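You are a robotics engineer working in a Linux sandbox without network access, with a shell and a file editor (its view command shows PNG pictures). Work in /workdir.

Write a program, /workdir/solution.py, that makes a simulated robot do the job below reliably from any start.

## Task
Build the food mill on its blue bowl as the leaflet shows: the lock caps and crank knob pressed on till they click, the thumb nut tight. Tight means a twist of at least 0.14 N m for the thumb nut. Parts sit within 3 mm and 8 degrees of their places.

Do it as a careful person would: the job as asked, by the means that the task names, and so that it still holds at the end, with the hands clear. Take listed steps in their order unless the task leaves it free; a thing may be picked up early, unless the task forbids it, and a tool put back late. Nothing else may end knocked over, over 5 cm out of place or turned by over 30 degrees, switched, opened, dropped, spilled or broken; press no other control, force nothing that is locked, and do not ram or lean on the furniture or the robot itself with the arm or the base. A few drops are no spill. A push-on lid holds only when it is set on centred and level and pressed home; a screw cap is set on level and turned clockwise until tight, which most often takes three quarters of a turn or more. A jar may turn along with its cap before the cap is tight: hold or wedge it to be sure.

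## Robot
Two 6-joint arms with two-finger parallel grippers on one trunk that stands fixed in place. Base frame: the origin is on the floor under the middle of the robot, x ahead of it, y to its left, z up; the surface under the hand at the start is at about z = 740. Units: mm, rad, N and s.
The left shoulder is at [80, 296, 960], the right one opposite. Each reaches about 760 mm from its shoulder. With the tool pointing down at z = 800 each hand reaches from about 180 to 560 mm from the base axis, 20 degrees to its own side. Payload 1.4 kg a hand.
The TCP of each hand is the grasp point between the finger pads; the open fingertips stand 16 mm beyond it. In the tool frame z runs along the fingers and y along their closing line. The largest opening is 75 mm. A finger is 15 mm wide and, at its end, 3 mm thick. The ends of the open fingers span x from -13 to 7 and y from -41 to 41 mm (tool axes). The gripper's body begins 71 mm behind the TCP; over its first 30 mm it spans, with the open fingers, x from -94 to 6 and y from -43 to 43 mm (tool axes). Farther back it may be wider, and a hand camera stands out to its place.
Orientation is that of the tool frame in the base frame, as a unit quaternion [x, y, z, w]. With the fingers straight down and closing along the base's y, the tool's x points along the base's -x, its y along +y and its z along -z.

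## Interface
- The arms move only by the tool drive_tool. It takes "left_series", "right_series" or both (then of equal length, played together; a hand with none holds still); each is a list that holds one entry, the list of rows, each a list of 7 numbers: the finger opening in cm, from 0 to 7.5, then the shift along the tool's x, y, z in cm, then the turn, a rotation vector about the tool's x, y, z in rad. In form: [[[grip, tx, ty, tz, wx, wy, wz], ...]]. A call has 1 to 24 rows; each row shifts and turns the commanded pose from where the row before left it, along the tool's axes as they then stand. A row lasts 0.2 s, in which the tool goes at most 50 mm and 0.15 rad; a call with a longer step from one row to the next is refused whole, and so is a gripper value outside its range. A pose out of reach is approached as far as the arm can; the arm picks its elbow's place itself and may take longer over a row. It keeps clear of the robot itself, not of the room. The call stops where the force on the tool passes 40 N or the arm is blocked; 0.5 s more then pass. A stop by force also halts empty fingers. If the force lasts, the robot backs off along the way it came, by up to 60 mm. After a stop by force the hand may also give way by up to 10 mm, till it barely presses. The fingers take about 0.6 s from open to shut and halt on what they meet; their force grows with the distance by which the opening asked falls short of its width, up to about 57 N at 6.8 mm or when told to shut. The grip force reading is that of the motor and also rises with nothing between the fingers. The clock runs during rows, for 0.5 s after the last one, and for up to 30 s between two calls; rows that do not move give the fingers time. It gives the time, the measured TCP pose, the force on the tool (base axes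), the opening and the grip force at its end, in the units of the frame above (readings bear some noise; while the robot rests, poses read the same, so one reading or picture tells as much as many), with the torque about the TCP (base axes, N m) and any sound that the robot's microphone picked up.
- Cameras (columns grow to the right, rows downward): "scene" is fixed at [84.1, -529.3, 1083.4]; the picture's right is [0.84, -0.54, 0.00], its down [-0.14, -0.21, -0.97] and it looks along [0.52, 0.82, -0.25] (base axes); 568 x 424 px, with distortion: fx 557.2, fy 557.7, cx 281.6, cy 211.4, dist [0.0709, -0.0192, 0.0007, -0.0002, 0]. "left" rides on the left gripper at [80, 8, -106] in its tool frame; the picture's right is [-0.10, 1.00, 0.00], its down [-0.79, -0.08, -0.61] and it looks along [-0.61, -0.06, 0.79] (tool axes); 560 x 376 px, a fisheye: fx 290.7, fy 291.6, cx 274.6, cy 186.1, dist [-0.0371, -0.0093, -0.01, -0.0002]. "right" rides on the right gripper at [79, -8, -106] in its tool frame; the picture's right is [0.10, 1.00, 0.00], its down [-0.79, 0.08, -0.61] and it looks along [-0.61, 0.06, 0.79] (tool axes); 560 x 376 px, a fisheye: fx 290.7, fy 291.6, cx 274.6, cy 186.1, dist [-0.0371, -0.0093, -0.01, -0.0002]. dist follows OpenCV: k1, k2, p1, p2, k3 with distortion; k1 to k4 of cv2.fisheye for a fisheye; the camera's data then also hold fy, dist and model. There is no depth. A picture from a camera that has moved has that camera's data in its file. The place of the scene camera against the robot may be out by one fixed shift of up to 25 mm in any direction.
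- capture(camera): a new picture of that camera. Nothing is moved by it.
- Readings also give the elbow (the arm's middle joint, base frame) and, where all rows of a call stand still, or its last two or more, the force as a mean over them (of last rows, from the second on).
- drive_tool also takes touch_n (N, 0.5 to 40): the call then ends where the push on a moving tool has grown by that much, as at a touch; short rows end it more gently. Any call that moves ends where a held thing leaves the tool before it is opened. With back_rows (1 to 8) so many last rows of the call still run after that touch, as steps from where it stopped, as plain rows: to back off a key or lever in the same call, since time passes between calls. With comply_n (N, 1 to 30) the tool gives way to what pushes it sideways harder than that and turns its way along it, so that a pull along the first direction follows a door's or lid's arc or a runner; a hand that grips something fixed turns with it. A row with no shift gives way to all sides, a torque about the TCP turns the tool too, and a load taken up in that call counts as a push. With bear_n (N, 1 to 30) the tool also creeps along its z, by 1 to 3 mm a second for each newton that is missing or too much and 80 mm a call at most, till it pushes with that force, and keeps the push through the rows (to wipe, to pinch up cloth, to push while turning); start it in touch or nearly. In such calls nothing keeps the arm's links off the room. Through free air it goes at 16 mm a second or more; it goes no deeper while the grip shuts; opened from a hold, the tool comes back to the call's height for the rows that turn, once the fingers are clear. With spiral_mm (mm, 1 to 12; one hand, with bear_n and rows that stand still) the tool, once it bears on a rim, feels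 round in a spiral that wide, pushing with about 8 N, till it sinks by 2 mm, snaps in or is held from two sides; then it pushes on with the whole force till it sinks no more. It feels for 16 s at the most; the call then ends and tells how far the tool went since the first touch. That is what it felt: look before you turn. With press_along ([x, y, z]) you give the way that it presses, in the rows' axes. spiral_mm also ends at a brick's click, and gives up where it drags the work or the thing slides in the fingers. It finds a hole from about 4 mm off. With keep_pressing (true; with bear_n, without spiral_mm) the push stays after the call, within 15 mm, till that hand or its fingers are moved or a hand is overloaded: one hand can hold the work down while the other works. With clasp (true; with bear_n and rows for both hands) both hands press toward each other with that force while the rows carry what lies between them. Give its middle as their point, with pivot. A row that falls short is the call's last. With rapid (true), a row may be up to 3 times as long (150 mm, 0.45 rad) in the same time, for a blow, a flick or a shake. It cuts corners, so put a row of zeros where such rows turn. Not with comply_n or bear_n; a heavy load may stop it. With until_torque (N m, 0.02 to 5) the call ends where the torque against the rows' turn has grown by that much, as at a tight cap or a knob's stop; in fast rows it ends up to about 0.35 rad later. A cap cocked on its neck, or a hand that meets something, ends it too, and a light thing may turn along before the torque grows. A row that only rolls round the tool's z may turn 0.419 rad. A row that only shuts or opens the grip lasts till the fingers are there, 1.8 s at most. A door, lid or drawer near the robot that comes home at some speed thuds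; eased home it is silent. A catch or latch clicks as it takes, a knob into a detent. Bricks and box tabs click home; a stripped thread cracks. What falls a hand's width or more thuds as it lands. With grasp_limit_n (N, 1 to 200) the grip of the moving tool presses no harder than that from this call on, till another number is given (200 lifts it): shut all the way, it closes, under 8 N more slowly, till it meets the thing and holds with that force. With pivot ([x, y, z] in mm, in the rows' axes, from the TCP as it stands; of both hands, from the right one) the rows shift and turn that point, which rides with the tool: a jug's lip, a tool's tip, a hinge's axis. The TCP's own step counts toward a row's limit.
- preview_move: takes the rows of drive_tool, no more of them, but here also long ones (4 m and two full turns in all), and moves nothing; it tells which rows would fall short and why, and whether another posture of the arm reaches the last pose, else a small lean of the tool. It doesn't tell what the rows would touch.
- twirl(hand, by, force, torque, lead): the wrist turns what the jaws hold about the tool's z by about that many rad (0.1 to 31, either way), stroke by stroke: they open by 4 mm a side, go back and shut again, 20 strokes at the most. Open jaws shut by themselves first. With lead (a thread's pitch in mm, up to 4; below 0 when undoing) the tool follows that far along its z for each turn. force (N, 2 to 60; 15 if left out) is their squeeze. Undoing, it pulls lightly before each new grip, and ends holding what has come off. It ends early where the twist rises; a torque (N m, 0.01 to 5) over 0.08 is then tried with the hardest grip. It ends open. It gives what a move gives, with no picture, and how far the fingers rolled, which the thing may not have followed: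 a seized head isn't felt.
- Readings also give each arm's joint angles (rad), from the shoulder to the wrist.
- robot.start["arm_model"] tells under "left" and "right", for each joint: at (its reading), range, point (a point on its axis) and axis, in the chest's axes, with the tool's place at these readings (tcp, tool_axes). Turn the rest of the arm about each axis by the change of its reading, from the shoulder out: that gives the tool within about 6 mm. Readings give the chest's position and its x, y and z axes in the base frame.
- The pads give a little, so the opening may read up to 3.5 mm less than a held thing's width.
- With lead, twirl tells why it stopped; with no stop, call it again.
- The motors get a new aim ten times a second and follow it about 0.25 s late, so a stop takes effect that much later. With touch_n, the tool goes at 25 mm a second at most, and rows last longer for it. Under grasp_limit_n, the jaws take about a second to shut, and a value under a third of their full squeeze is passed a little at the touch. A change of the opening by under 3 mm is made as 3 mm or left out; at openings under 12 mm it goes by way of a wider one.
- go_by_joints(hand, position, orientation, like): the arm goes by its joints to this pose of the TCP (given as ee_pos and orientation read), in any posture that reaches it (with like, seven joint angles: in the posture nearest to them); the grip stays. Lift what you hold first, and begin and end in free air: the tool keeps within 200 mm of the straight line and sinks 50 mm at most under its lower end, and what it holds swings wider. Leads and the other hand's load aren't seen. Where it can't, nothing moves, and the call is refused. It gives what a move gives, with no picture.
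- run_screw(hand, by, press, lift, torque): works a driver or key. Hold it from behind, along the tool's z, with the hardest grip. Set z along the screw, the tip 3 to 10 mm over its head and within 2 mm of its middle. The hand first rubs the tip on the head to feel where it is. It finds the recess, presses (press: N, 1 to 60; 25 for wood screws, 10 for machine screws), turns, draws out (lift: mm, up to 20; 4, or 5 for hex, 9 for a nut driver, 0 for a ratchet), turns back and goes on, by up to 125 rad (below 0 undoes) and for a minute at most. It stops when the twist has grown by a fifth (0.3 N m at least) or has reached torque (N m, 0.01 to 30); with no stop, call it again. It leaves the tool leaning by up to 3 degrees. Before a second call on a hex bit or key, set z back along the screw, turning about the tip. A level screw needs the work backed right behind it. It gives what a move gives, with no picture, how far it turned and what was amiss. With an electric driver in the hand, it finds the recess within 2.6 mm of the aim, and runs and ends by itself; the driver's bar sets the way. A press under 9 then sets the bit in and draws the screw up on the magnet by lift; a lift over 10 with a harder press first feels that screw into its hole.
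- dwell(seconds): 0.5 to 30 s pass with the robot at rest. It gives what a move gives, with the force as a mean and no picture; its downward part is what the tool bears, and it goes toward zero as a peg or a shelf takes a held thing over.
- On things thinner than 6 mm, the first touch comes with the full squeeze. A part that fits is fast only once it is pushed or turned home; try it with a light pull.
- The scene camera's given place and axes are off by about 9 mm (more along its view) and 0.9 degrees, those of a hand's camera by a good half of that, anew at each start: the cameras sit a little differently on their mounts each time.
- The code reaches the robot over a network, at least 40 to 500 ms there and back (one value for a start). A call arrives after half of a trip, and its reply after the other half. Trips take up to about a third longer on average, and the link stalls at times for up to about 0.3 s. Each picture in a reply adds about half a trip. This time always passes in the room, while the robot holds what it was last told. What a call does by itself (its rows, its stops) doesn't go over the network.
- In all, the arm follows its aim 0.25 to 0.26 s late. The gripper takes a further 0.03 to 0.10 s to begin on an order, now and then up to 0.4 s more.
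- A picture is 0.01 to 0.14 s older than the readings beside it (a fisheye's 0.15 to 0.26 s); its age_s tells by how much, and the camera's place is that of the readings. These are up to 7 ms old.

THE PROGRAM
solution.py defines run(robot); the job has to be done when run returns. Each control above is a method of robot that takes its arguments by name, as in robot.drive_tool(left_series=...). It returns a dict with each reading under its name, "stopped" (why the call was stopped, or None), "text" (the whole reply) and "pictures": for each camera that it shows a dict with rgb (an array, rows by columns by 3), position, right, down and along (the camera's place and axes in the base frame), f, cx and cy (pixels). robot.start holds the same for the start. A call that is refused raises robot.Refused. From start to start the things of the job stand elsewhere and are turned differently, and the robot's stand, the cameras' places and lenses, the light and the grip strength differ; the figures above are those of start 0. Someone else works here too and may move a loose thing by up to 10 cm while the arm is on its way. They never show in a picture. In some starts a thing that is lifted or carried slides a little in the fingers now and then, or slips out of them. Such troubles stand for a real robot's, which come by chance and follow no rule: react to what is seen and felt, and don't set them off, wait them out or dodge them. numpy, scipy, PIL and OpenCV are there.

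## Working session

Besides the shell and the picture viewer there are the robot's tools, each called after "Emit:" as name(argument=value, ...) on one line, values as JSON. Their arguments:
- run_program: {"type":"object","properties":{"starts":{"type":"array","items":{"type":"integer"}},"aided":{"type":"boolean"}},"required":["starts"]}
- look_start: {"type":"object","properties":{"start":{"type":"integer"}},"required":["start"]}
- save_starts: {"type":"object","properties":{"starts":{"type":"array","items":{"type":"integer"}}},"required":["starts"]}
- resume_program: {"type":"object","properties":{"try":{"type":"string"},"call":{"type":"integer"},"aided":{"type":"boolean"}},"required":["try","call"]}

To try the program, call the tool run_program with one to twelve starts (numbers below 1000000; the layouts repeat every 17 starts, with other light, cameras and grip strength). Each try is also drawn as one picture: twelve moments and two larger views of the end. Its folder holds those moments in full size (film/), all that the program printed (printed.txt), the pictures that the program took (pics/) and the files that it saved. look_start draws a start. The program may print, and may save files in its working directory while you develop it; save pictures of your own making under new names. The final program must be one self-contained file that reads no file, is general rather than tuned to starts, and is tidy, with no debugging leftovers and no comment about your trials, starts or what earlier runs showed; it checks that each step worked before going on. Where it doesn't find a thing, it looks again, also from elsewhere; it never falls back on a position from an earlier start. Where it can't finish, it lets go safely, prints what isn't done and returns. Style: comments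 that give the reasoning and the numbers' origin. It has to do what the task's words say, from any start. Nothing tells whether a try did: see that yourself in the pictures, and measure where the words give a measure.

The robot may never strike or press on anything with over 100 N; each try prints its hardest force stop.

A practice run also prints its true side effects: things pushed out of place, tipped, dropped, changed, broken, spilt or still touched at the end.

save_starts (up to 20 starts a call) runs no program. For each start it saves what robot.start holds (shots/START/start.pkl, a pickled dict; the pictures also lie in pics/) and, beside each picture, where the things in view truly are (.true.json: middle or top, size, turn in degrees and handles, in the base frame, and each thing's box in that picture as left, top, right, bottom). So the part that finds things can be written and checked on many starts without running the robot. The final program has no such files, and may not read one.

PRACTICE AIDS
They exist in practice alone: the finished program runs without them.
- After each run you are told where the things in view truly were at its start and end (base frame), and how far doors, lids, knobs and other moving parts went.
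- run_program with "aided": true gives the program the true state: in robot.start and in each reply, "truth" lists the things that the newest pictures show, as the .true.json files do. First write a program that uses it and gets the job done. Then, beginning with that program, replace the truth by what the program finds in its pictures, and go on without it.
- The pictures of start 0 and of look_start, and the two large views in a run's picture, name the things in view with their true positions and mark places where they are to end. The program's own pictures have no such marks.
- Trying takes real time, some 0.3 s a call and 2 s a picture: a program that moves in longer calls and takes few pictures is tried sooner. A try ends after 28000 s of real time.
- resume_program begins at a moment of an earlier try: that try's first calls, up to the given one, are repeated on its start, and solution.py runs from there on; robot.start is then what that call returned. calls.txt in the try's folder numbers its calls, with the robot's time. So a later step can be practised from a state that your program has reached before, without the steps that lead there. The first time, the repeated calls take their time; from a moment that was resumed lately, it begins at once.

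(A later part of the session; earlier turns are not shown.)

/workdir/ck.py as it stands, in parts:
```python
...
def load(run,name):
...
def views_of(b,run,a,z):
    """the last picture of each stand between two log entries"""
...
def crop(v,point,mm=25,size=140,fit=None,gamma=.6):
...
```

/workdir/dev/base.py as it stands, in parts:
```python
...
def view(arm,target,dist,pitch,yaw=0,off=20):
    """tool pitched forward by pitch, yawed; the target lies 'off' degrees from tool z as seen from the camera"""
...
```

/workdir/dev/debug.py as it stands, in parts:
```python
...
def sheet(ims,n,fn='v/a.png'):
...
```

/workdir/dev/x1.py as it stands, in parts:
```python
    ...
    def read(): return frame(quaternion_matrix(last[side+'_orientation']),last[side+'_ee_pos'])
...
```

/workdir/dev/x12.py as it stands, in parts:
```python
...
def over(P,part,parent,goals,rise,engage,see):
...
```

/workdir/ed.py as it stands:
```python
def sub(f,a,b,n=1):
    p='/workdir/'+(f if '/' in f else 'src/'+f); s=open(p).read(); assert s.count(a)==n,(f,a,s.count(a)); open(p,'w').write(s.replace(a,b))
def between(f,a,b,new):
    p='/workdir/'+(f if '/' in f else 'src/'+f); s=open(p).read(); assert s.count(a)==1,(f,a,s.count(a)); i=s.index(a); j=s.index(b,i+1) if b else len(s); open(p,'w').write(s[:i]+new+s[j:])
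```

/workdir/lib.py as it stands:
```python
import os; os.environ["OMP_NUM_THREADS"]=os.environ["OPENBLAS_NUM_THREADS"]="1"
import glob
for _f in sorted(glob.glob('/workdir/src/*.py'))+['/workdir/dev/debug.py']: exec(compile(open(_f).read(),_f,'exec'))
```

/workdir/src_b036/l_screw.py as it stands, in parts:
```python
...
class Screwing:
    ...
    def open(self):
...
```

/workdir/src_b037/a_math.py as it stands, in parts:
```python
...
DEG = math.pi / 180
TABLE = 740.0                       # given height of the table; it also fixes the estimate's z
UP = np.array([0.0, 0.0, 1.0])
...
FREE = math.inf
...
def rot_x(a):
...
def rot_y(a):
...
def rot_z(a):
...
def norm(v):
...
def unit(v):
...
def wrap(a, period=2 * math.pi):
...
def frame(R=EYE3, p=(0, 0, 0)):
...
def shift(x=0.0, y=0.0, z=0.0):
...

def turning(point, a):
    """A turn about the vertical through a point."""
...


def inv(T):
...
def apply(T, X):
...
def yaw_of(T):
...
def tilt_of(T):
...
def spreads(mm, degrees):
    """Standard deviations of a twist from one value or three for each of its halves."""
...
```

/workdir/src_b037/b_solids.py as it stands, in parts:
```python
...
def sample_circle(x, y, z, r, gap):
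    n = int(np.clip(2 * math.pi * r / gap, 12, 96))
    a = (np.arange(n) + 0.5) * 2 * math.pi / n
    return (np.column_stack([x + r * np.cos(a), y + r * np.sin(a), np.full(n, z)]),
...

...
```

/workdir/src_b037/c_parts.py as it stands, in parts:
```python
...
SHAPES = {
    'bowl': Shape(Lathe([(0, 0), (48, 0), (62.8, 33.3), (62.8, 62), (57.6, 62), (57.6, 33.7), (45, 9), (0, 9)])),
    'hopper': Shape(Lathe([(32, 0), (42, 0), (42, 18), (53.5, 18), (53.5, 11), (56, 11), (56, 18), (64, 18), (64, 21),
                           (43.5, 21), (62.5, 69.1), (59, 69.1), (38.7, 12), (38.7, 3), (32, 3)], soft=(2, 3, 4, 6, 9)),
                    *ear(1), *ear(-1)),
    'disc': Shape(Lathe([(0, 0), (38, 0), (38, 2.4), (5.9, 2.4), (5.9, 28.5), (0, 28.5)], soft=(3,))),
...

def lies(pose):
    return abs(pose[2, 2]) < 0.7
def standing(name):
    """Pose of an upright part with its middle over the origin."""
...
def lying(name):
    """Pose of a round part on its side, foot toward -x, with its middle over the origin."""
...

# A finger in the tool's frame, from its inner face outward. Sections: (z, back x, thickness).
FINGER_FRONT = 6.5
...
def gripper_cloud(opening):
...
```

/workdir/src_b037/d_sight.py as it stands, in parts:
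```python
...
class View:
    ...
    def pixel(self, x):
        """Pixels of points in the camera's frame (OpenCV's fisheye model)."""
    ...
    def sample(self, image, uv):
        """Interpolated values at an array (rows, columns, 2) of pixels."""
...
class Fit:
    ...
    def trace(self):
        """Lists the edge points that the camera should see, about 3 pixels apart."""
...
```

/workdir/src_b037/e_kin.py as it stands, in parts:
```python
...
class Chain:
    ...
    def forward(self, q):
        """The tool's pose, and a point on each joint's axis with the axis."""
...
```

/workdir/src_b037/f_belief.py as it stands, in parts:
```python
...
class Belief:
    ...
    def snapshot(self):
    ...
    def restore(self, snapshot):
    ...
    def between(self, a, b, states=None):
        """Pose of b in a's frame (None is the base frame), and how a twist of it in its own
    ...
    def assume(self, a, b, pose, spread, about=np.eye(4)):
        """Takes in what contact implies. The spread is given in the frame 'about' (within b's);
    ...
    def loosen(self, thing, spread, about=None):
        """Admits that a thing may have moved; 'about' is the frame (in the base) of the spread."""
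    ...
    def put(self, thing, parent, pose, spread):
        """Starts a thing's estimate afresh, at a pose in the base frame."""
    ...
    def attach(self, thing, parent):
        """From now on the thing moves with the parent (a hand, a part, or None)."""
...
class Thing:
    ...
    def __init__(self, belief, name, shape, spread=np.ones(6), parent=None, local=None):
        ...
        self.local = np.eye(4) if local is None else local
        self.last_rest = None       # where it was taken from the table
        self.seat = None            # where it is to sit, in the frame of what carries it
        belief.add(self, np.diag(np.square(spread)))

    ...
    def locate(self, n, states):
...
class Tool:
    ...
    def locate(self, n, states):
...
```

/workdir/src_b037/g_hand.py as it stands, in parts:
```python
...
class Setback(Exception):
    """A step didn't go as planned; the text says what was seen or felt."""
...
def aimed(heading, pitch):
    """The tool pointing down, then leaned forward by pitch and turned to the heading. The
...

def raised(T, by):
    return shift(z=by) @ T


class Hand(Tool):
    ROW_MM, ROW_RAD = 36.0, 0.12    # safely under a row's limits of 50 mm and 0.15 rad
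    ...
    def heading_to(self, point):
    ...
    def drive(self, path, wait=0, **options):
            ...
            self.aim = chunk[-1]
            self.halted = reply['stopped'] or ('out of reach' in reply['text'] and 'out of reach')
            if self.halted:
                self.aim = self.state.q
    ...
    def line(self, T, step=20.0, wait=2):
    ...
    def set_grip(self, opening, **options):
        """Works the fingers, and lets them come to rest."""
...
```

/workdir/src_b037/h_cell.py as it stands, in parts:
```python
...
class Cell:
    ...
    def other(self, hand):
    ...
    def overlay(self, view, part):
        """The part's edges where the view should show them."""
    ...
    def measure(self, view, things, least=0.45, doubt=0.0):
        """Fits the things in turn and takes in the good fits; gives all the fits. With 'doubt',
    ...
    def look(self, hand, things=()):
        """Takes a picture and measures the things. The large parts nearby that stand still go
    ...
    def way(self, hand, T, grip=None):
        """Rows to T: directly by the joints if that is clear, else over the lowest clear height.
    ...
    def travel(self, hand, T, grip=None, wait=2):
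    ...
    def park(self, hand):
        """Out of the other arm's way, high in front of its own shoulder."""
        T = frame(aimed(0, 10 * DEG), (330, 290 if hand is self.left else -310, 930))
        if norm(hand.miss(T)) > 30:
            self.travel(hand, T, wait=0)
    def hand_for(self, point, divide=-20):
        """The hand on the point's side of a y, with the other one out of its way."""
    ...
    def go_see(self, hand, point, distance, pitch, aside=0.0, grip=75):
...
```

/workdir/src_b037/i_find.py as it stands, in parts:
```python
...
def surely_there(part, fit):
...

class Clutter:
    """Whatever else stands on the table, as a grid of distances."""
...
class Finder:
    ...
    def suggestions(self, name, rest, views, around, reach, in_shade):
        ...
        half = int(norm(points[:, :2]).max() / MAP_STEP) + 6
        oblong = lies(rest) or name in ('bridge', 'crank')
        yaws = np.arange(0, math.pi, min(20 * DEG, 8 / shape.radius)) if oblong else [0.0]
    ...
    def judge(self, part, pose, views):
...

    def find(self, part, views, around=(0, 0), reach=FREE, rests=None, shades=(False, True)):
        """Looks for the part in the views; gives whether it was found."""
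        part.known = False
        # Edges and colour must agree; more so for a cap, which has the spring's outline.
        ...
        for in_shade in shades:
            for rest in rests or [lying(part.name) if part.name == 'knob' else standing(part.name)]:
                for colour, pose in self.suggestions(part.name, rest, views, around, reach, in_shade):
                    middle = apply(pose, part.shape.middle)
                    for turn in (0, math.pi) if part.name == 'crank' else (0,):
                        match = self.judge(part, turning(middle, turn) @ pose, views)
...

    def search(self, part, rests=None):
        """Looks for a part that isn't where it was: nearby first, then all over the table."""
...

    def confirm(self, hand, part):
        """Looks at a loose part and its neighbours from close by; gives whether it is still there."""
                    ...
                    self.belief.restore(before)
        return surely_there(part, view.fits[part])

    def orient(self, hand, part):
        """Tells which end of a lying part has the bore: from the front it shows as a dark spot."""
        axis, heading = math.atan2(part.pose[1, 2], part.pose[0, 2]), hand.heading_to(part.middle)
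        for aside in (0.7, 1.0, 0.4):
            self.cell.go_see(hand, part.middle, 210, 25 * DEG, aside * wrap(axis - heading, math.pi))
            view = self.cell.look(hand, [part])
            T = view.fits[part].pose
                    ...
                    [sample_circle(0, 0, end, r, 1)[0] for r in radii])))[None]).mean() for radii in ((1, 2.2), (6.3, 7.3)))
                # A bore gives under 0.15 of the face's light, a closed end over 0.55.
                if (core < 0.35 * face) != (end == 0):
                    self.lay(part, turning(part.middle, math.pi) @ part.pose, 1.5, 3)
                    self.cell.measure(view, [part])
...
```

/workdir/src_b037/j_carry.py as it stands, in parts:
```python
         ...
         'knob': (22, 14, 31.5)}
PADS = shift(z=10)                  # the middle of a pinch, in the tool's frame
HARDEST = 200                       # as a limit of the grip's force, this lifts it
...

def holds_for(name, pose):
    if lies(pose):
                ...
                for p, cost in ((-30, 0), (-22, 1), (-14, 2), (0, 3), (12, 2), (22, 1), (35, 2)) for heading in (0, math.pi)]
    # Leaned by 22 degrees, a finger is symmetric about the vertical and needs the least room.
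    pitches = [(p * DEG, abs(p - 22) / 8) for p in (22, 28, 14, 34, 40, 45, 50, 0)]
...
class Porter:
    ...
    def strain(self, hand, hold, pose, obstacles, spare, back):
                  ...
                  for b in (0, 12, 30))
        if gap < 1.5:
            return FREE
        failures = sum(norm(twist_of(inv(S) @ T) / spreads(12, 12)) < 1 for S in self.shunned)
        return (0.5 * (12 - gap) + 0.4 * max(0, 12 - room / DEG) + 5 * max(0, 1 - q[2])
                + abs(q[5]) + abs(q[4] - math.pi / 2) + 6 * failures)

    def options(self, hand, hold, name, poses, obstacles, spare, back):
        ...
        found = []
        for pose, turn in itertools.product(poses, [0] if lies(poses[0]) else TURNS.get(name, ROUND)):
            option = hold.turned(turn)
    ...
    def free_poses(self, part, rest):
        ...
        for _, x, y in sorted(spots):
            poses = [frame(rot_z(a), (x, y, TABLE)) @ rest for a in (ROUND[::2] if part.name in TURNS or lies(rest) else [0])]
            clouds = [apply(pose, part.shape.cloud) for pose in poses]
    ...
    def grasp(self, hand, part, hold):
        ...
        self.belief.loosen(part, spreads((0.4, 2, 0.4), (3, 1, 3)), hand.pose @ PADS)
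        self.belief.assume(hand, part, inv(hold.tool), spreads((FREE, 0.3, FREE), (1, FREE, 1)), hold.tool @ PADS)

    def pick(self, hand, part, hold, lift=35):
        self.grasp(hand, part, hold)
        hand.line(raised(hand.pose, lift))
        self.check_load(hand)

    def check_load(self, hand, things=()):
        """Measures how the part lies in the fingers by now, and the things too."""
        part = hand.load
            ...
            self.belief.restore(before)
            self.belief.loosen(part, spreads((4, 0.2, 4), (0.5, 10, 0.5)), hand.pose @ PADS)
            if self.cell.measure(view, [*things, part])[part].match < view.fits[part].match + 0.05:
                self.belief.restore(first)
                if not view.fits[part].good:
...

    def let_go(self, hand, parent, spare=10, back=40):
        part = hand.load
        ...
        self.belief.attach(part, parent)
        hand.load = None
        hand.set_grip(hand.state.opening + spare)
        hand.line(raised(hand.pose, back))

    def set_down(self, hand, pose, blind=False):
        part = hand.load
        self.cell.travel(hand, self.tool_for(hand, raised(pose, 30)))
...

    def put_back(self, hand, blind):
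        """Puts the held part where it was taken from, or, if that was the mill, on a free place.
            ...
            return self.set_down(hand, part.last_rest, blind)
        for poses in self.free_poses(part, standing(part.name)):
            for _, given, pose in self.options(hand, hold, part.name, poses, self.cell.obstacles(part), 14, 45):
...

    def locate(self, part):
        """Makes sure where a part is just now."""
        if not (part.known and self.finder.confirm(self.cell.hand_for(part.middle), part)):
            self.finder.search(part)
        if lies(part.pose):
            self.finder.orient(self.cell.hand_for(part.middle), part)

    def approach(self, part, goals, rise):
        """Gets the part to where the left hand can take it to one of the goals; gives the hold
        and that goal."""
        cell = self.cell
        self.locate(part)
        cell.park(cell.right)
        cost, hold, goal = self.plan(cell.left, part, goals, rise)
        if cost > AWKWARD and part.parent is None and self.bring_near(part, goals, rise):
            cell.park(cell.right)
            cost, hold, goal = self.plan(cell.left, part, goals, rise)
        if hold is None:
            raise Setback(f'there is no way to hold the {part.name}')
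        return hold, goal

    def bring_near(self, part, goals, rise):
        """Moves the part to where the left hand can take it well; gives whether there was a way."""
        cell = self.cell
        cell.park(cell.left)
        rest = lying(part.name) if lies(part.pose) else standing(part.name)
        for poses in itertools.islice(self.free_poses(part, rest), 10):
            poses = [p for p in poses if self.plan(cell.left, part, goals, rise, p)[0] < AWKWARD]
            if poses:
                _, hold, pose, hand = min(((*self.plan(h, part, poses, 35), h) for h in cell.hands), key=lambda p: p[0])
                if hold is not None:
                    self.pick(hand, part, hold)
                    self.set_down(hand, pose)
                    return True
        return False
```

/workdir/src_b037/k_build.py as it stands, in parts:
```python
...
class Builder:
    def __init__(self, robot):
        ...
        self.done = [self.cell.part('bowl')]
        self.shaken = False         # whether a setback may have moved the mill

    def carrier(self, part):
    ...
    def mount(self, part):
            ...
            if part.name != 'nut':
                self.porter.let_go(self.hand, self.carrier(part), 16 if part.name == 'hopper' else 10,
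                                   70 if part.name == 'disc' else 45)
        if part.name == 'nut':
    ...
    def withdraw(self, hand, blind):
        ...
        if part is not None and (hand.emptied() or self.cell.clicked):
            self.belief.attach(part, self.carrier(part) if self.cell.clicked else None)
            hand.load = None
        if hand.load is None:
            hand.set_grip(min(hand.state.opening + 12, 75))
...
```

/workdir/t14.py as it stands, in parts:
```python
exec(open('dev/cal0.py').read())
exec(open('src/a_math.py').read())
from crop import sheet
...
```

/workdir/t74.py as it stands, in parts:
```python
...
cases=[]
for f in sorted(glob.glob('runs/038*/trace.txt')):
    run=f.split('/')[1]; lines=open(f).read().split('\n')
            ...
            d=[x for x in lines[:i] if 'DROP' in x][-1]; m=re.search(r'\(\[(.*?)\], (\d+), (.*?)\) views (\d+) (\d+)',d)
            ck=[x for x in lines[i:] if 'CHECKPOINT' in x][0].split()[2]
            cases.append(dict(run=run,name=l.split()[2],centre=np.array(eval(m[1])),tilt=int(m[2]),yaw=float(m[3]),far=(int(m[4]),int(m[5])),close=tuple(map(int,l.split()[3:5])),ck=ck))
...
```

```bash
cd /workdir && cat > e1.py <<'E'
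from ed import *
sub('b_solids.py',"a = (np.arange(n) + 0.5) * 2 * math.pi / n","a = np.arange(n) * 2 * math.pi / n")
between('c_parts.py',"def lies(pose):","# A finger in the tool's frame",'''# The ways a part may rest, as tilt and roll in degrees: first as it is laid out, then as it may
# land when dropped. The large parts are too steady to tip over.
UPRIGHT, ON_SIDE = (0, 0), (90, 0)
RESTS = {'spring': [UPRIGHT, ON_SIDE], 'collar': [UPRIGHT, ON_SIDE], 'cap': [UPRIGHT, ON_SIDE],
         'knob': [ON_SIDE, UPRIGHT], 'nut': [UPRIGHT, (65, 0), ON_SIDE, (180, 0)],
         'bridge': [UPRIGHT, (90, 90)], 'crank': [UPRIGHT, (90, 87.6), (90, -87.6)]}


def resting(name, tilt=0.0, roll=0.0):
    """Pose of a part that touches z = 0 with its middle over the origin: rolled about its axis,
    then tilted toward +x."""
    R = rot_y(tilt) @ rot_z(roll)
    T = frame(R, -R @ SHAPES[name].middle)
    return raised(T, -apply(T, SHAPES[name].points)[:, 2].min())


def rests(name):
    return [resting(name, tilt * DEG, roll * DEG) for tilt, roll in RESTS.get(name, [UPRIGHT])]


def attitude(pose):
    return tilt_of(pose), math.atan2(pose[2, 1], -pose[2, 0])


def fallen(pose):
    return tilt_of(pose) > 40 * DEG


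def slanted(pose):
    """Neither upright nor upside down."""
    return abs(pose[2, 2]) < 0.975


def landed(name, pose, tilt=None):
    """The pose on the table under this one, with the given tilt or else the next one it can fall to."""
    now, roll = attitude(pose)
    if tilt is None:
        tilt = max(t for t in (0, 65, 90, 180) if t < now / DEG + 10) * DEG
    heading = yaw_of(pose @ frame(rot_z(-roll) @ rot_y(-now)))
    return frame(rot_z(heading), (*apply(pose, SHAPES[name].middle)[:2], TABLE)) @ resting(name, tilt, roll)


''')
sub('g_hand.py','''def raised(T, by):
    return shift(z=by) @ T


''','')
sub('a_math.py','''def turning(point, a):''','''def raised(T, by):
    return shift(z=by) @ T


def turning(point, a):''')
sub('g_hand.py',"""            self.halted = reply['stopped'] or ('out of reach' in reply['text'] and 'out of reach')
""","""            self.halted = reply['stopped'] or ', '.join(s for s in ('out of reach', 'leant on') if s in reply['text'])
""")
sub('f_belief.py',"""        self.last_rest = None       # where it was taken from the table
""","""        self.last_rest = None       # where it was taken from the table
        self.astray = False         # whether it may have rolled off or tipped over
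""")
sub('h_cell.py','''        """Out of the other arm's way, high in front of its own shoulder."""
        T = frame(aimed(0, 10 * DEG), (330, 290 if hand is self.left else -310, 930))
''','''        """High up and out of the other arm's way; the left one is kept from the wall."""
        point = (330, 290, 930) if hand is self.left else (310, -410, 930)
        T = frame(aimed(hand.heading_to(point), 10 * DEG), point)
''')
# finding
sub('i_find.py',"oblong = lies(rest) or","oblong = slanted(rest) or")
sub('i_find.py','''    def find(self, part, views, around=(0, 0), reach=FREE, rests=None, shades=(False, True)):
        """Looks for the part in the views; gives whether it was found."""
''','''    def find(self, part, views, around=(0, 0), reach=FREE, anyhow=False, shades=(False, True)):
        """Looks for the part in the views, resting as usual or anyhow; gives whether it was found."""
''')
sub('i_find.py',"for rest in rests or [lying(part.name) if part.name == 'knob' else standing(part.name)]:","for rest in rests(part.name)[:None if anyhow else 1]:")
sub('i_find.py',"for turn in (0, math.pi) if part.name == 'crank' else (0,):","for turn in (0, math.pi) if part.name == 'crank' or part.name == 'nut' and slanted(rest) else (0,):")
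between('i_find.py',"    def search(self, part, rests=None):","    def confirm(",'''    def inspect(self, part, views):
        """Adds close pictures from two sides to the views, which tell how a small part rests."""
        hand, point = self.cell.hand_for(part.middle), part.middle
        for aside in (35, -35):
            self.cell.go_see(hand, point, 190, 12 * DEG, aside * DEG)
            views.append(self.cell.look(hand))
        return self.find(part, views[-2:], point[:2], 30, True)

    def search(self, part):
        """Looks for a part that isn't where it was: nearby first, then all over the table."""
        x, y = part.middle[:2]
        rounds = [([(x, y), (x + 60, y + 50), (x - 50, y - 50)], 270, 200)] * part.known
        views = []
        for points, distance, reach in rounds + [(OVERVIEW, 310, FREE), (self.outskirts(), 310, FREE)]:
            views += self.sweep(points, distance)
            if views and self.find(part, views, (x, y), reach, True) and (part.name not in RESTS or self.inspect(part, views)):
                part.astray = False
                return
        raise Setback(f'the {part.name} is nowhere to be seen')

''')
sub('i_find.py','''        return surely_there(part, view.fits[part])
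''','''        there = surely_there(part, view.fits[part])
        if there and part.name in ('hopper', 'rotor') and part.parent is None:
            self.find_turn(part, [view], part, math.pi)
        return there
''')
sub('i_find.py','''        """Tells which end of a lying part has the bore: from the front it shows as a dark spot."""
        axis, heading = math.atan2(part.pose[1, 2], part.pose[0, 2]), hand.heading_to(part.middle)
        for aside in (0.7, 1.0, 0.4):
            self.cell.go_see(hand, part.middle, 210, 25 * DEG, aside * wrap(axis - heading, math.pi))
''','''        """Tells which end of a cap or the knob has the bore: from the front it shows as a dark spot."""
        aside = wrap(math.atan2(part.pose[1, 2], part.pose[0, 2]) - hand.heading_to(part.middle), math.pi)
        for share in (0.7, 1.0, 0.4):
            self.cell.go_see(hand, part.middle, 210, 25 * DEG, share * aside * slanted(part.pose))
''')
sub('i_find.py',"self.lay(part, turning(part.middle, math.pi) @ part.pose, 1.5, 3)","self.lay(part, part.pose @ frame(rot_x(math.pi), height * UP), 1.5, 3)")
# carrying
sub('j_carry.py','''PADS = shift(z=10) ''','''# Fallen over, a part is gripped across its axis at this height, or by its faces, so far apart.
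WAIST = {'spring': 11, 'collar': 5.5, 'cap': 9.5, 'nut': 17.5, 'knob': 18.8}
FACES = {'collar': 10, 'bridge': 10, 'crank': 10, 'cap': 16.4, 'knob': 31.3}
PADS = shift(z=10) ''')
between('j_carry.py',"def holds_for(name, pose):","    # Leaned by 22 degrees",'''def fallen_holds(name, pose):
    """Gripped across its axis with the tool leaned back, a part stands up as the tool leans forward."""
    rest, grips = resting(name, *attitude(pose)), []
    if name in WAIST:
        x, y, z = apply(rest, WAIST[name] * UP)
        tips = max(2, z - 9)
        grips += [(frame(rot_z(a), (x, y, 0)), tips, 2 * z - tips, PINCH[name][0], 0) for a in (0, math.pi)]
    if name in FACES and abs(pose[2, 2]) < 0.2:
        x, y, z = apply(rest, FACES[name] / 2 * UP)
        grips += [(frame(rot_z(a * DEG), (x, y, 0)), z - 2, 2 * z, FACES[name], 3) for a in (90, -90)]
    return [Hold(inv(rest) @ at @ pinch(pitch * DEG, tips, top), width, extra + cost)
            for at, tips, top, width, extra in grips
            for pitch, cost in ((-30, 0), (-22, 1), (-14, 2), (0, 3), (12, 2), (22, 1), (35, 2), (45, 3))]


def righted(name, pose):
    """The tilted pose at which a fallen part is let go, to drop onto its foot. The tool can't lean
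    through the whole right angle at table height; the flat parts tip back from up to 63 degrees."""
    return landed(name, pose, (15 if name in WAIST else 48) * DEG)


def holds_for(name, pose):
    if fallen(pose):
        return fallen_holds(name, pose)
''')
sub('j_carry.py','''        return (0.5 * (12 - gap) + 0.4 * max(0, 12 - room / DEG) + 5 * max(0, 1 - q[2])
                + abs(q[5]) + abs(q[4] - math.pi / 2) + 6 * failures)
''','''        # Within 120 mm of each other, one wrist meets the other hand's camera.
        crowding = max(0, 250 - norm((T - self.cell.other(hand).pose)[:2, 3])) / 4
        return (0.5 * (12 - gap) + 0.4 * max(0, 12 - room / DEG) + 5 * max(0, 1 - q[2])
                + abs(q[5]) + abs(q[4] - math.pi / 2) + 6 * failures + crowding + sunk)
''')
sub('j_carry.py','''        if gap < 1.5:
''','''        sunk = max(0, TABLE - apply(T, gripper_cloud(hold.width))[:, 2].min())
        if gap < 1.5 or sunk > 4:
''')
sub('j_carry.py',"[0] if lies(poses[0]) else","[0] if slanted(poses[0]) else")
sub('j_carry.py',"if part.name in TURNS or lies(rest) else","if part.name in TURNS or slanted(rest) else")
sub('j_carry.py','''        self.belief.assume(hand, part, inv(hold.tool), spreads((FREE, 0.3, FREE), (1, FREE, 1)), hold.tool @ PADS)

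''','''        self.belief.assume(hand, part, inv(hold.tool), spreads((FREE, 0.3, FREE), (1, FREE, 1)), hold.tool @ PADS)
        self.admit_swivel(hand, 6)

    def admit_swivel(self, hand, degrees):
        """Gripped by its round hub or pin, the crank may turn about it."""
        if hand.load.name == 'crank':
            self.belief.loosen(hand.load, spreads(0, (0, 0, degrees)), frame(hand.load.pose[:3, :3], (hand.pose @ PADS)[:3, 3]))

''')
sub('j_carry.py','''            self.belief.loosen(part, spreads((4, 0.2, 4), (0.5, 10, 0.5)), hand.pose @ PADS)
''','''            self.belief.loosen(part, spreads((4, 0.2, 4), (0.5, 10, 0.5)), hand.pose @ PADS)
            self.admit_swivel(hand, 8)
''')
between('j_carry.py',"    def let_go(self","    def put_back(",'''    def let_go(self, hand, parent, spare, away):
        part = hand.load
        hand.aim = hand.state.q
        self.belief.attach(part, parent)
        hand.load = None
        hand.set_grip(hand.state.opening + spare)
        hand.line(shift(*away) @ hand.pose)

    def set_down(self, hand, pose, blind=False):
        part = hand.load
        self.cell.travel(hand, self.tool_for(hand, raised(pose, 30)))
        if not blind:
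            self.check_load(hand)
        self.hover(hand, raised(pose, 6), 1.5)
        self.lower(hand, pose)
        # A part that is let go tilted may lean on a finger, which is then drawn out lengthwise.
        part.astray = abs(tilt_of(pose) - tilt_of(landed(part.name, pose))) > 5 * DEG
        self.let_go(hand, None, 10 if part.astray else 14, 40 * (-hand.pose[:3, 2] if part.astray else UP))
        self.finder.lay(part, landed(part.name, part.pose if abs(tilt_of(part.pose) - tilt_of(pose)) < 8 * DEG else pose), 3, 5)

''')
sub('j_carry.py',"self.free_poses(part, standing(part.name))","self.free_poses(part, resting(part.name))")
between('j_carry.py',"    def locate(self, part):",None,'''    def locate(self, part):
        """Makes sure where a part is just now, and which way up."""
        there = part.known and not part.astray and self.finder.confirm(self.cell.hand_for(part.middle), part)
        if not there:
            self.finder.search(part)
        if part.name in ('cap', 'knob') and (fallen(part.pose) or not there):
            self.finder.orient(self.cell.hand_for(part.middle), part)

    def approach(self, part, goals, rise):
        """Gets the part to where the left hand can take it to one of the goals; gives the hold
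        and that goal. One that has landed upside down needs three moves at most."""
        cell = self.cell
        for moves in range(4):
            self.locate(part)
            cell.park(cell.right)
            cost, hold, goal = self.plan(cell.left, part, goals, rise) if ready(part.name, part.pose) else (FREE, None, None)
            if cost < AWKWARD or part.parent is not None or moves == 3 or not self.bring_near(part, goals, rise):
                break
        if hold is None:
            raise Setback(f'there is no way to hold the {part.name}')
        return hold, goal

    def onward(self, part, pose, goals, rise):
        """How awkward the left hand's next move would be with the part at that pose."""
        if not ready(part.name, pose):
            middle = apply(pose, part.shape.middle)
            goals, rise = [turning(middle, a) @ righted(part.name, pose) for a in ROUND[::2]], 35
        return self.plan(self.cell.left, part, goals, rise, pose)[0]

    def bring_near(self, part, goals, rise):
        """Moves the part to where the left hand can go on with it; gives whether there was a way.
        If it can, it stands a fallen part up on the way, or lays one that is upside down on its side."""
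        cell = self.cell
        cell.park(cell.left)
        tilt, roll = attitude(part.pose)
        tilts = [min(tilt, 105 * DEG)]
        if not ready(part.name, part.pose) and tilt < 120 * DEG:
            tilts.insert(0, tilt_of(righted(part.name, part.pose)))
        for tilt in tilts:
            for poses in itertools.islice(self.free_poses(part, resting(part.name, tilt, roll)), 10):
                poses = [p for p in poses if self.onward(part, landed(part.name, p), goals, rise) < AWKWARD - 3]
                if poses:
                    _, hold, pose, hand = min(((*self.plan(h, part, poses, 35), h) for h in cell.hands), key=lambda p: p[0])
                    if hold is not None:
                        self.pick(hand, part, hold)
                        self.set_down(hand, pose)
                        return True
        return False


''')
sub('j_carry.py','''def righted(name, pose):''','''def ready(name, pose):
    """Whether a part can go to the mill from this pose. Only the knob has room there for a level hand."""
    return name == 'knob' or not fallen(pose)


def righted(name, pose):''')
sub('k_build.py',"""                self.porter.let_go(self.hand, self.carrier(part), 16 if part.name == 'hopper' else 10,
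                                   70 if part.name == 'disc' else 45)""","""                self.porter.let_go(self.hand, self.carrier(part), 16 if part.name == 'hopper' else 10,
                                   (70 if part.name == 'disc' else 45) * UP)""")
sub('k_build.py',"""        self.shaken = False
        if not self.stays""","""        part.astray, self.shaken = self.shaken and part.parent is None, False
        if not self.stays""")
sub('k_build.py',"""            self.belief.attach(part, self.carrier(part) if self.cell.clicked else None)
            hand.load = None
""","""            hand.load = None
            if part.seat is not None and norm((part.pose - self.goal(part))[:2, 3]) < 6:
                self.belief.put(part, self.carrier(part), self.goal(part), spreads(2, 3))
            else:
                self.finder.lay(part, landed(part.name, part.pose), 20, 20)
""")
E
python e1.py && grep -n "lies(\|lying(\|standing(" src/* dev/debug*.py mock2.py
```

```text
(no output)
```

```bash
cd /workdir && cat > e2.py <<'E'
from ed import *
between('j_carry.py',"        part.astray = abs(tilt_of(pose)","    def put_back(",'''        rest = landed(part.name, pose)
        part.astray = tilt_of(pose) > tilt_of(rest) + 5 * DEG
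        self.let_go(hand, None, 10 if part.astray else 14, 40 * (-hand.pose[:3, 2] if part.astray else UP))
        self.finder.lay(part, rest, 3, 5)

''')
E
python e2.py; cat > t77.py <<'E'
# finding dropped parts, offline
from ck import *
import re
ims=[]
for f in sorted(glob.glob('runs/038*/trace.txt')):
    run=f.split('/')[1]; lines=open(f).read().split('\n')
    if sys.argv[1:] and run[-2:] not in sys.argv[1:]: continue
    for i,l in enumerate(lines):
        m=re.search(r'DROP (\w+) from \((.*?)\) .*\(\[(.*?)\], (\d+), (.*?)\) views (\d+) (\d+)',l)
        if not m: continue
        ck=[x for x in lines[i:] if 'CHECKPOINT' in x][0].split()[2]; cl=lines[i:lines.index([x for x in lines[i:] if 'CHECKPOINT' in x][0])]
        cl=[x for x in cl if 'CLOSE' in x]
        b=load(run,ck+'.'); p=b.cell.parts[int(ck[4:])]; centre=np.array(eval(m[3])); xy=eval(m[2]); t0=time.time()
        V=views_of(b,run,int(m[6]),int(m[7]))
        ok=b.finder.find(p,V,xy,200,True)
        s='%s %s true t%s y%s | '%(run[-2:],p.name,m[4],m[5])+('t%.0f d%.0f'%(tilt_of(p.pose)/DEG,norm(p.middle-centre)) if ok else 'MISS')+' %.0fs'%(time.time()-t0)
        bad=not ok or abs(wrap(tilt_of(p.pose)/DEG-int(m[4]),180))>8 or norm(p.middle-centre)>10
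        if cl:
            C=views_of(b,run,*map(int,cl[0].split()[3:5]))
            ok=b.finder.find(p,C[1:],centre[:2],30,True); bad=True
            s+=' | close '+('t%.0f d%.0f'%(tilt_of(p.pose)/DEG,norm(p.middle-centre)) if ok else 'MISS')
            if ok:
                for v in C:
                    fit=b.cell.measure(v,[p])[p]; s+=' %.2f'%fit.match
                    if p.name in('cap','knob'):
                        T=fit.pose; eye=inv(T)[:3,3]; h=p.shape.height; end=h*(eye[2]>h/2)
                        core,face=(v.sample(v.light,v.pixel(apply(T,np.vstack([sample_circle(0,0,end,r,1)[0] for r in radii])))[None]).mean() for radii in ((1,2.2),(6.3,7.3)))
                        s+='(%.2f@%.2f)'%(core/face,abs(unit(eye-end*UP)[2]))
                ims.append(crop(C[1],p.middle,45 if p.shape.radius>30 else 22,fit=b.cell.overlay(C[1],p)))
        if bad: print(s,flush=True)
if ims: sheet(ims,8,'v/a%s.png'%sys.argv[1])
E
(timeout 560 python t77.py 17 18 21 22 > s0.txt 2>&1 &) ; timeout 560 python t77.py 24 28 29 33 > s1.txt 2>&1; sleep 15; cat s0.txt s1.txt
```

```text
17 spring true t0 y7.0 | MISS 2s
17 collar true t180 y166.0 | t0 d3 1s | close t0 d3 0.85 0.87 0.94
18 cap true t88 y-45.0 | t90 d2 1s | close t90 d3 0.81(0.54@0.45) 0.89(0.63@0.09) 0.89(0.35@0.68)
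21 spring true t90 y83.0 | t90 d4 1s | close t90 d3 0.89 0.92 0.89
21 nut true t65 y16.0 | MISS 3s | close MISS
22 spring true t90 y75.0 | t90 d1 1s | close t90 d1 0.91 0.69 0.90
22 bridge true t180 y-65.0 | t0 d2 3s | close t0 d2 0.82 0.87 0.89
22 knob true t90 y21.0 | t90 d2 1s | close t90 d1 0.96(0.04@0.39) 0.92(0.70@0.04) 0.94(0.02@0.64)
24 cap true t180 y6.0 | t0 d2 1s | close t0 d1 0.90(0.01@0.83) 0.98(0.00@0.65) 0.94(0.00@0.64)
24 crank true t90 y52.0 | t90 d2 3s | close t90 d3 0.83 0.91 0.74
24 knob true t90 y-73.0 | t90 d2 1s | close t90 d3 0.83(0.08@0.47) 0.83(0.10@0.31) 0.76(0.05@0.54)
28 collar true t90 y90.0 | t90 d2 1s | close MISS
28 cap true t90 y24.0 | t90 d4 1s | close t90 d3 0.88(0.50@0.49) 0.80(0.56@0.17) 0.94(0.35@0.68)
28 knob true t89 y-162.0 | t90 d3 1s | close t90 d2 0.86(0.11@0.38) 0.90(0.92@0.01) 0.97(0.03@0.67)
29 knob true t88 y-123.0 | t90 d2 1s | close t90 d1 0.82(0.24@0.22) 0.84(0.03@0.67) 0.71(0.87@0.11)
33 spring true t90 y-147.0 | t90 d4 1s | close t90 d4 0.85 0.80 0.92
```

```bash
cd /workdir && cat > t78.py <<'E'
from ck import *
cases=pickle.load(open('cases.pkl','rb')); ims=[]
def show(b,p,V,centre,reach):
    p.known=False; before=b.belief.snapshot()
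    for rest in rests(p.name):
        for colour,pose in b.finder.suggestions(p.name,rest,V,centre[:2],reach,False):
            mid=apply(pose,p.shape.middle)
            for turn in (0,math.pi) if slanted(rest) else (0,):
                m=b.finder.judge(p,turning(mid,turn)@pose,V); print(p.name,'t%.0f'%(tilt_of(rest)/DEG),mid.round(),'col %.2f m %.2f'%(colour,m),'dir %.0f'%(math.atan2(p.pose[1,2],p.pose[0,2])/DEG))
                if len(ims)<40: ims.append(crop(V[-1],centre,25,fit=b.cell.overlay(V[-1],p)))
                b.belief.restore(before)
for c in cases:
    if (c['name'],c['tilt']) in (('nut',65),('collar',90)):
        b=load(c['run'],c['ck']+'.'); p=b.cell.parts[int(c['ck'][4:])]; print(c)
        show(b,p,views_of(b,c['run'],*c['close'])[1:],c['centre'],30)
import re
l=[l for l in open('runs/038_start17/trace.txt') if 'DROP spring' in l][0]; a,z=map(int,l.split()[-2:])
b=load('038_start17','drop4.'); V=views_of(b,'038_start17',a,z); show(b,b.cell.parts[4],V,np.array([361,415,750.]),200); ims+=[crop(v,np.array([361,415,750.]),40) for v in V]
sheet(ims,8)
E
python t78.py
```

```text
{'run': '038_start21', 'name': 'nut', 'centre': array([420., 174., 751.]), 'tilt': 65, 'yaw': 16.0, 'far': (227, 234), 'close': (234, 241), 'ck': 'drop10'}
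nut t0 [418. 178. 751.] col 0.46 m 0.42 dir 0
nut t65 [418. 172. 751.] col 0.60 m 0.48 dir 74
nut t65 [418. 172. 751.] col 0.60 m 0.49 dir -118
nut t90 [418. 175. 753.] col 0.52 m 0.46 dir 165
nut t90 [418. 175. 753.] col 0.52 m 0.47 dir -20
nut t180 [425. 172. 751.] col 0.58 m 0.49 dir 137
{'run': '038_start28', 'name': 'collar', 'centre': array([389., 260., 751.]), 'tilt': 90, 'yaw': 90.0, 'far': (88, 94), 'close': (94, 102), 'ck': 'drop5'}
collar t0 [390. 255. 745.] col 0.67 m 0.43 dir 0
collar t90 [390. 258. 751.] col 0.61 m 0.52 dir 53
collar t90 [390. 258. 751.] col 0.61 m 0.55 dir -128
spring t0 [358. 412. 750.] col 0.36 m 0.53 dir 161
spring t0 [335. 590. 750.] col 0.32 m 0.45 dir -131
spring t0 [465. 585. 750.] col 0.34 m 0.41 dir 0
spring t0 [362. 590. 750.] col 0.26 m 0.35 dir 0
spring t0 [315. 590. 750.] col 0.25 m 0.42 dir 41
spring t90 [360. 415. 748.] col 0.30 m 0.52 dir -3
spring t90 [360. 415. 748.] col 0.30 m 0.52 dir 177
spring t90 [332. 600. 748.] col 0.32 m 0.51 dir 1
spring t90 [332. 600. 748.] col 0.32 m 0.53 dir -179
spring t90 [312. 598. 748.] col 0.25 m 0.47 dir 3
spring t90 [312. 598. 748.] col 0.25 m 0.46 dir -177
spring t90 [380. 598. 748.] col 0.25 m 0.59 dir 0
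spring t90 [380. 598. 748.] col 0.25 m 0.55 dir -179
spring t90 [438. 598. 748.] col 0.25 m 0.54 dir 0
spring t90 [438. 598. 748.] col 0.25 m 0.57 dir -179
```

View /workdir/v/a.png

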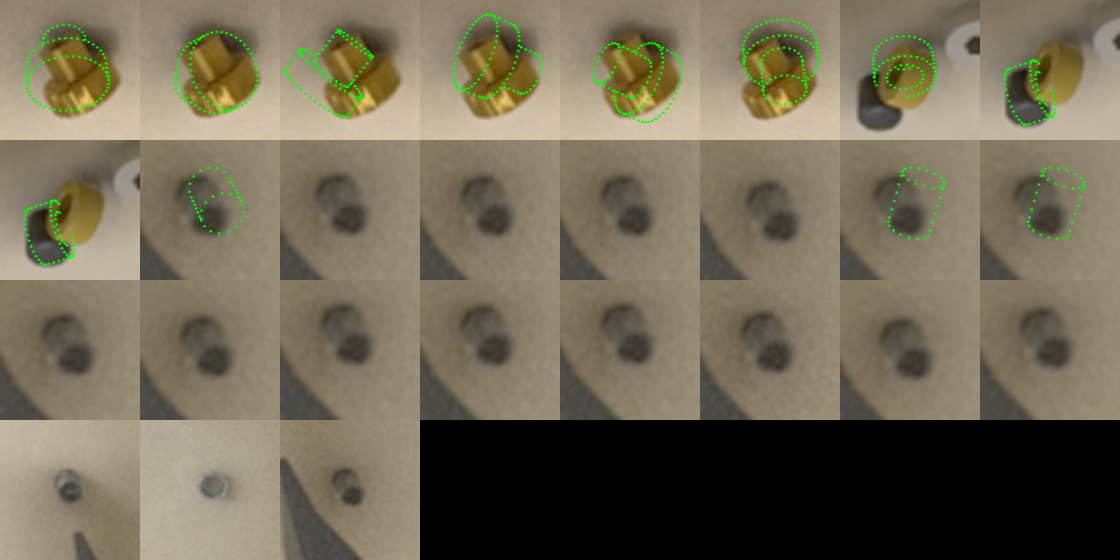

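```bash
cd /workdir && cat > e3.py <<'E'
from ed import *
sub('i_find.py',"""                    for turn in (0, math.pi) if part.name == 'crank' or part.name == 'nut' and slanted(rest) else (0,):
                        match = self.judge(part, turning(middle, turn) @ pose, views)
""","""                    for turn in open_turns(part.name, rest):
                        match = self.judge(part, turning(middle, turn * DEG) @ pose, views)
""")
sub('i_find.py','''class Clutter:''','''def open_turns(name, rest):
    """The turns, in degrees, between which the footprint's colour can't decide."""
    if slanted(rest) and name in ('nut', 'collar', 'cap', 'spring'):
        return range(0, 360 if name == 'nut' else 180, 30)
    return (0, 180) if name == 'crank' else (0,)


class Clutter:''')
sub('i_find.py','''                # A bore gives under 0.15 of the face's light, a closed end over 0.55.
                if (core < 0.35 * face) != (end == 0):''','''                # A bore gives up to 0.12 of the face's light, a closed end 0.35 or more.
                if (core < 0.2 * face) != (end == 0):''')
E
python e3.py; (timeout 560 python t77.py 17 18 21 22 > s0.txt 2>&1 &) ; timeout 560 python t77.py 24 28 29 33 > s1.txt 2>&1; sleep 15; cat s0.txt s1.txt
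```

```text
17 spring true t0 y7.0 | MISS 3s
17 collar true t180 y166.0 | t0 d3 1s | close t0 d3 0.85 0.87 0.94
18 cap true t0 y61.0 | t90 d3 1s
18 cap true t88 y-45.0 | t90 d2 2s | close t90 d3 0.81(0.54@0.45) 0.89(0.63@0.09) 0.89(0.35@0.68)
21 spring true t90 y83.0 | t90 d5 1s | close t90 d5 0.91 0.95 0.89
21 nut true t65 y16.0 | t65 d1 2s | close t65 d1 0.76 0.77 0.69
22 spring true t90 y75.0 | t90 d1 1s | close t90 d1 0.91 0.69 0.90
22 bridge true t180 y-65.0 | t0 d2 3s | close t0 d2 0.82 0.87 0.89
22 knob true t90 y21.0 | t90 d2 1s | close t90 d1 0.96(0.04@0.39) 0.92(0.70@0.04) 0.94(0.02@0.64)
24 cap true t180 y6.0 | t0 d2 2s | close t0 d1 0.90(0.01@0.83) 0.98(0.00@0.65) 0.94(0.00@0.64)
24 crank true t90 y52.0 | t90 d2 3s | close t90 d3 0.83 0.91 0.74
24 knob true t90 y-73.0 | t90 d2 1s | close t90 d3 0.83(0.08@0.47) 0.83(0.10@0.31) 0.76(0.05@0.54)
28 collar true t90 y90.0 | t90 d2 2s | close t90 d2 0.81 0.83 0.88
28 cap true t90 y24.0 | t90 d4 1s | close t90 d3 0.86(0.50@0.49) 0.80(0.55@0.17) 0.94(0.35@0.68)
28 knob true t89 y-162.0 | t90 d3 1s | close t90 d2 0.86(0.11@0.38) 0.90(0.92@0.01) 0.97(0.03@0.67)
29 knob true t88 y-123.0 | t90 d2 1s | close t90 d1 0.82(0.24@0.22) 0.84(0.03@0.67) 0.71(0.87@0.11)
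33 spring true t90 y-147.0 | t90 d3 1s | close t90 d3 0.80 0.86 0.93
```

```bash
cd /workdir && ls && wc -l src/* && cat mk.sh && cat show.sh && ls runs 2>/dev/null | tail -5; ls -d */ | head -50
```

```text
ba.pkl
bak
cases.pkl
ck.py
col.pkl
crop.py
dev
dumpfits.py
e1.py
e2.py
e3.py
ed.py
elb.pkl
fing.pkl
fric.pkl
lag.py
lg.py
lib.py
m1.txt
m2.txt
mk.sh
mock.py
mock2.py
ov.py
pics
rows.pkl
rp.py
runs
s0.txt
s1.txt
shapefit.py
shots
show.sh
solution.py
src
src_b036
src_b037
start0
t1.py
t10.py
t11.py
t12.py
t13.py
t14.py
t15.py
t16.py
t17.py
t18.py
t19.py
t2.py
t20.py
t21.py
t22.py
t23.py
t24.py
t25.py
t26.py
t27.py
t28.py
t29.py
t3.py
t30.py
t31.py
t32.py
t33.py
t34.py
t35.py
t36.py
t37.py
t38.py
t39.py
t4.py
t40.py
t41.py
t42.py
t43.py
t44.py
t45.py
t46.py
t47.py
t48.py
t49.py
t5.py
t50.py
t51.py
t52.py
t53.py
t54.py
t55.py
t56.py
t57.py
t58.py
t59.py
t6.py
t60.py
t61.py
t62.py
t63.py
t64.py
t65.py
t66.py
t67.py
t68.py
t69.py
t7.py
t70.py
t71.py
t72.py
t73.py
t74.py
t75.py
t76.py
t77.py
t78.py
t8.py
t9.py
tab.py
tr.py
v
   131 src/a_math.py
   172 src/b_solids.py
   151 src/c_parts.py
   188 src/d_sight.py
   101 src/e_kin.py
   209 src/f_belief.py
   196 src/g_hand.py
   267 src/h_cell.py
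   364 src/i_find.py
   359 src/j_carry.py
   342 src/k_build.py
   152 src/l_screw.py
  2632 total
#!/bin/bash
# development build: library + debug helpers + an experiment
cat /workdir/src/*.py /workdir/dev/debug.py /workdir/dev/debug2.py /workdir/dev/$1.py > /workdir/solution.py && python -c "import ast;ast.parse(open('/workdir/solution.py').read())"
#!/bin/bash
# condensed trace
grep -vE "  look|hover miss|seen at|CHECKPOINT" /workdir/runs/$1/trace.txt | sed -E 's/hopper est.*true/hop/; s/true z//' | cut -c1-${2:-170}
038_start22
038_start24
038_start28
038_start29
038_start33
bak/
dev/
pics/
runs/
shots/
src/
src_b036/
src_b037/
start0/
v/
```

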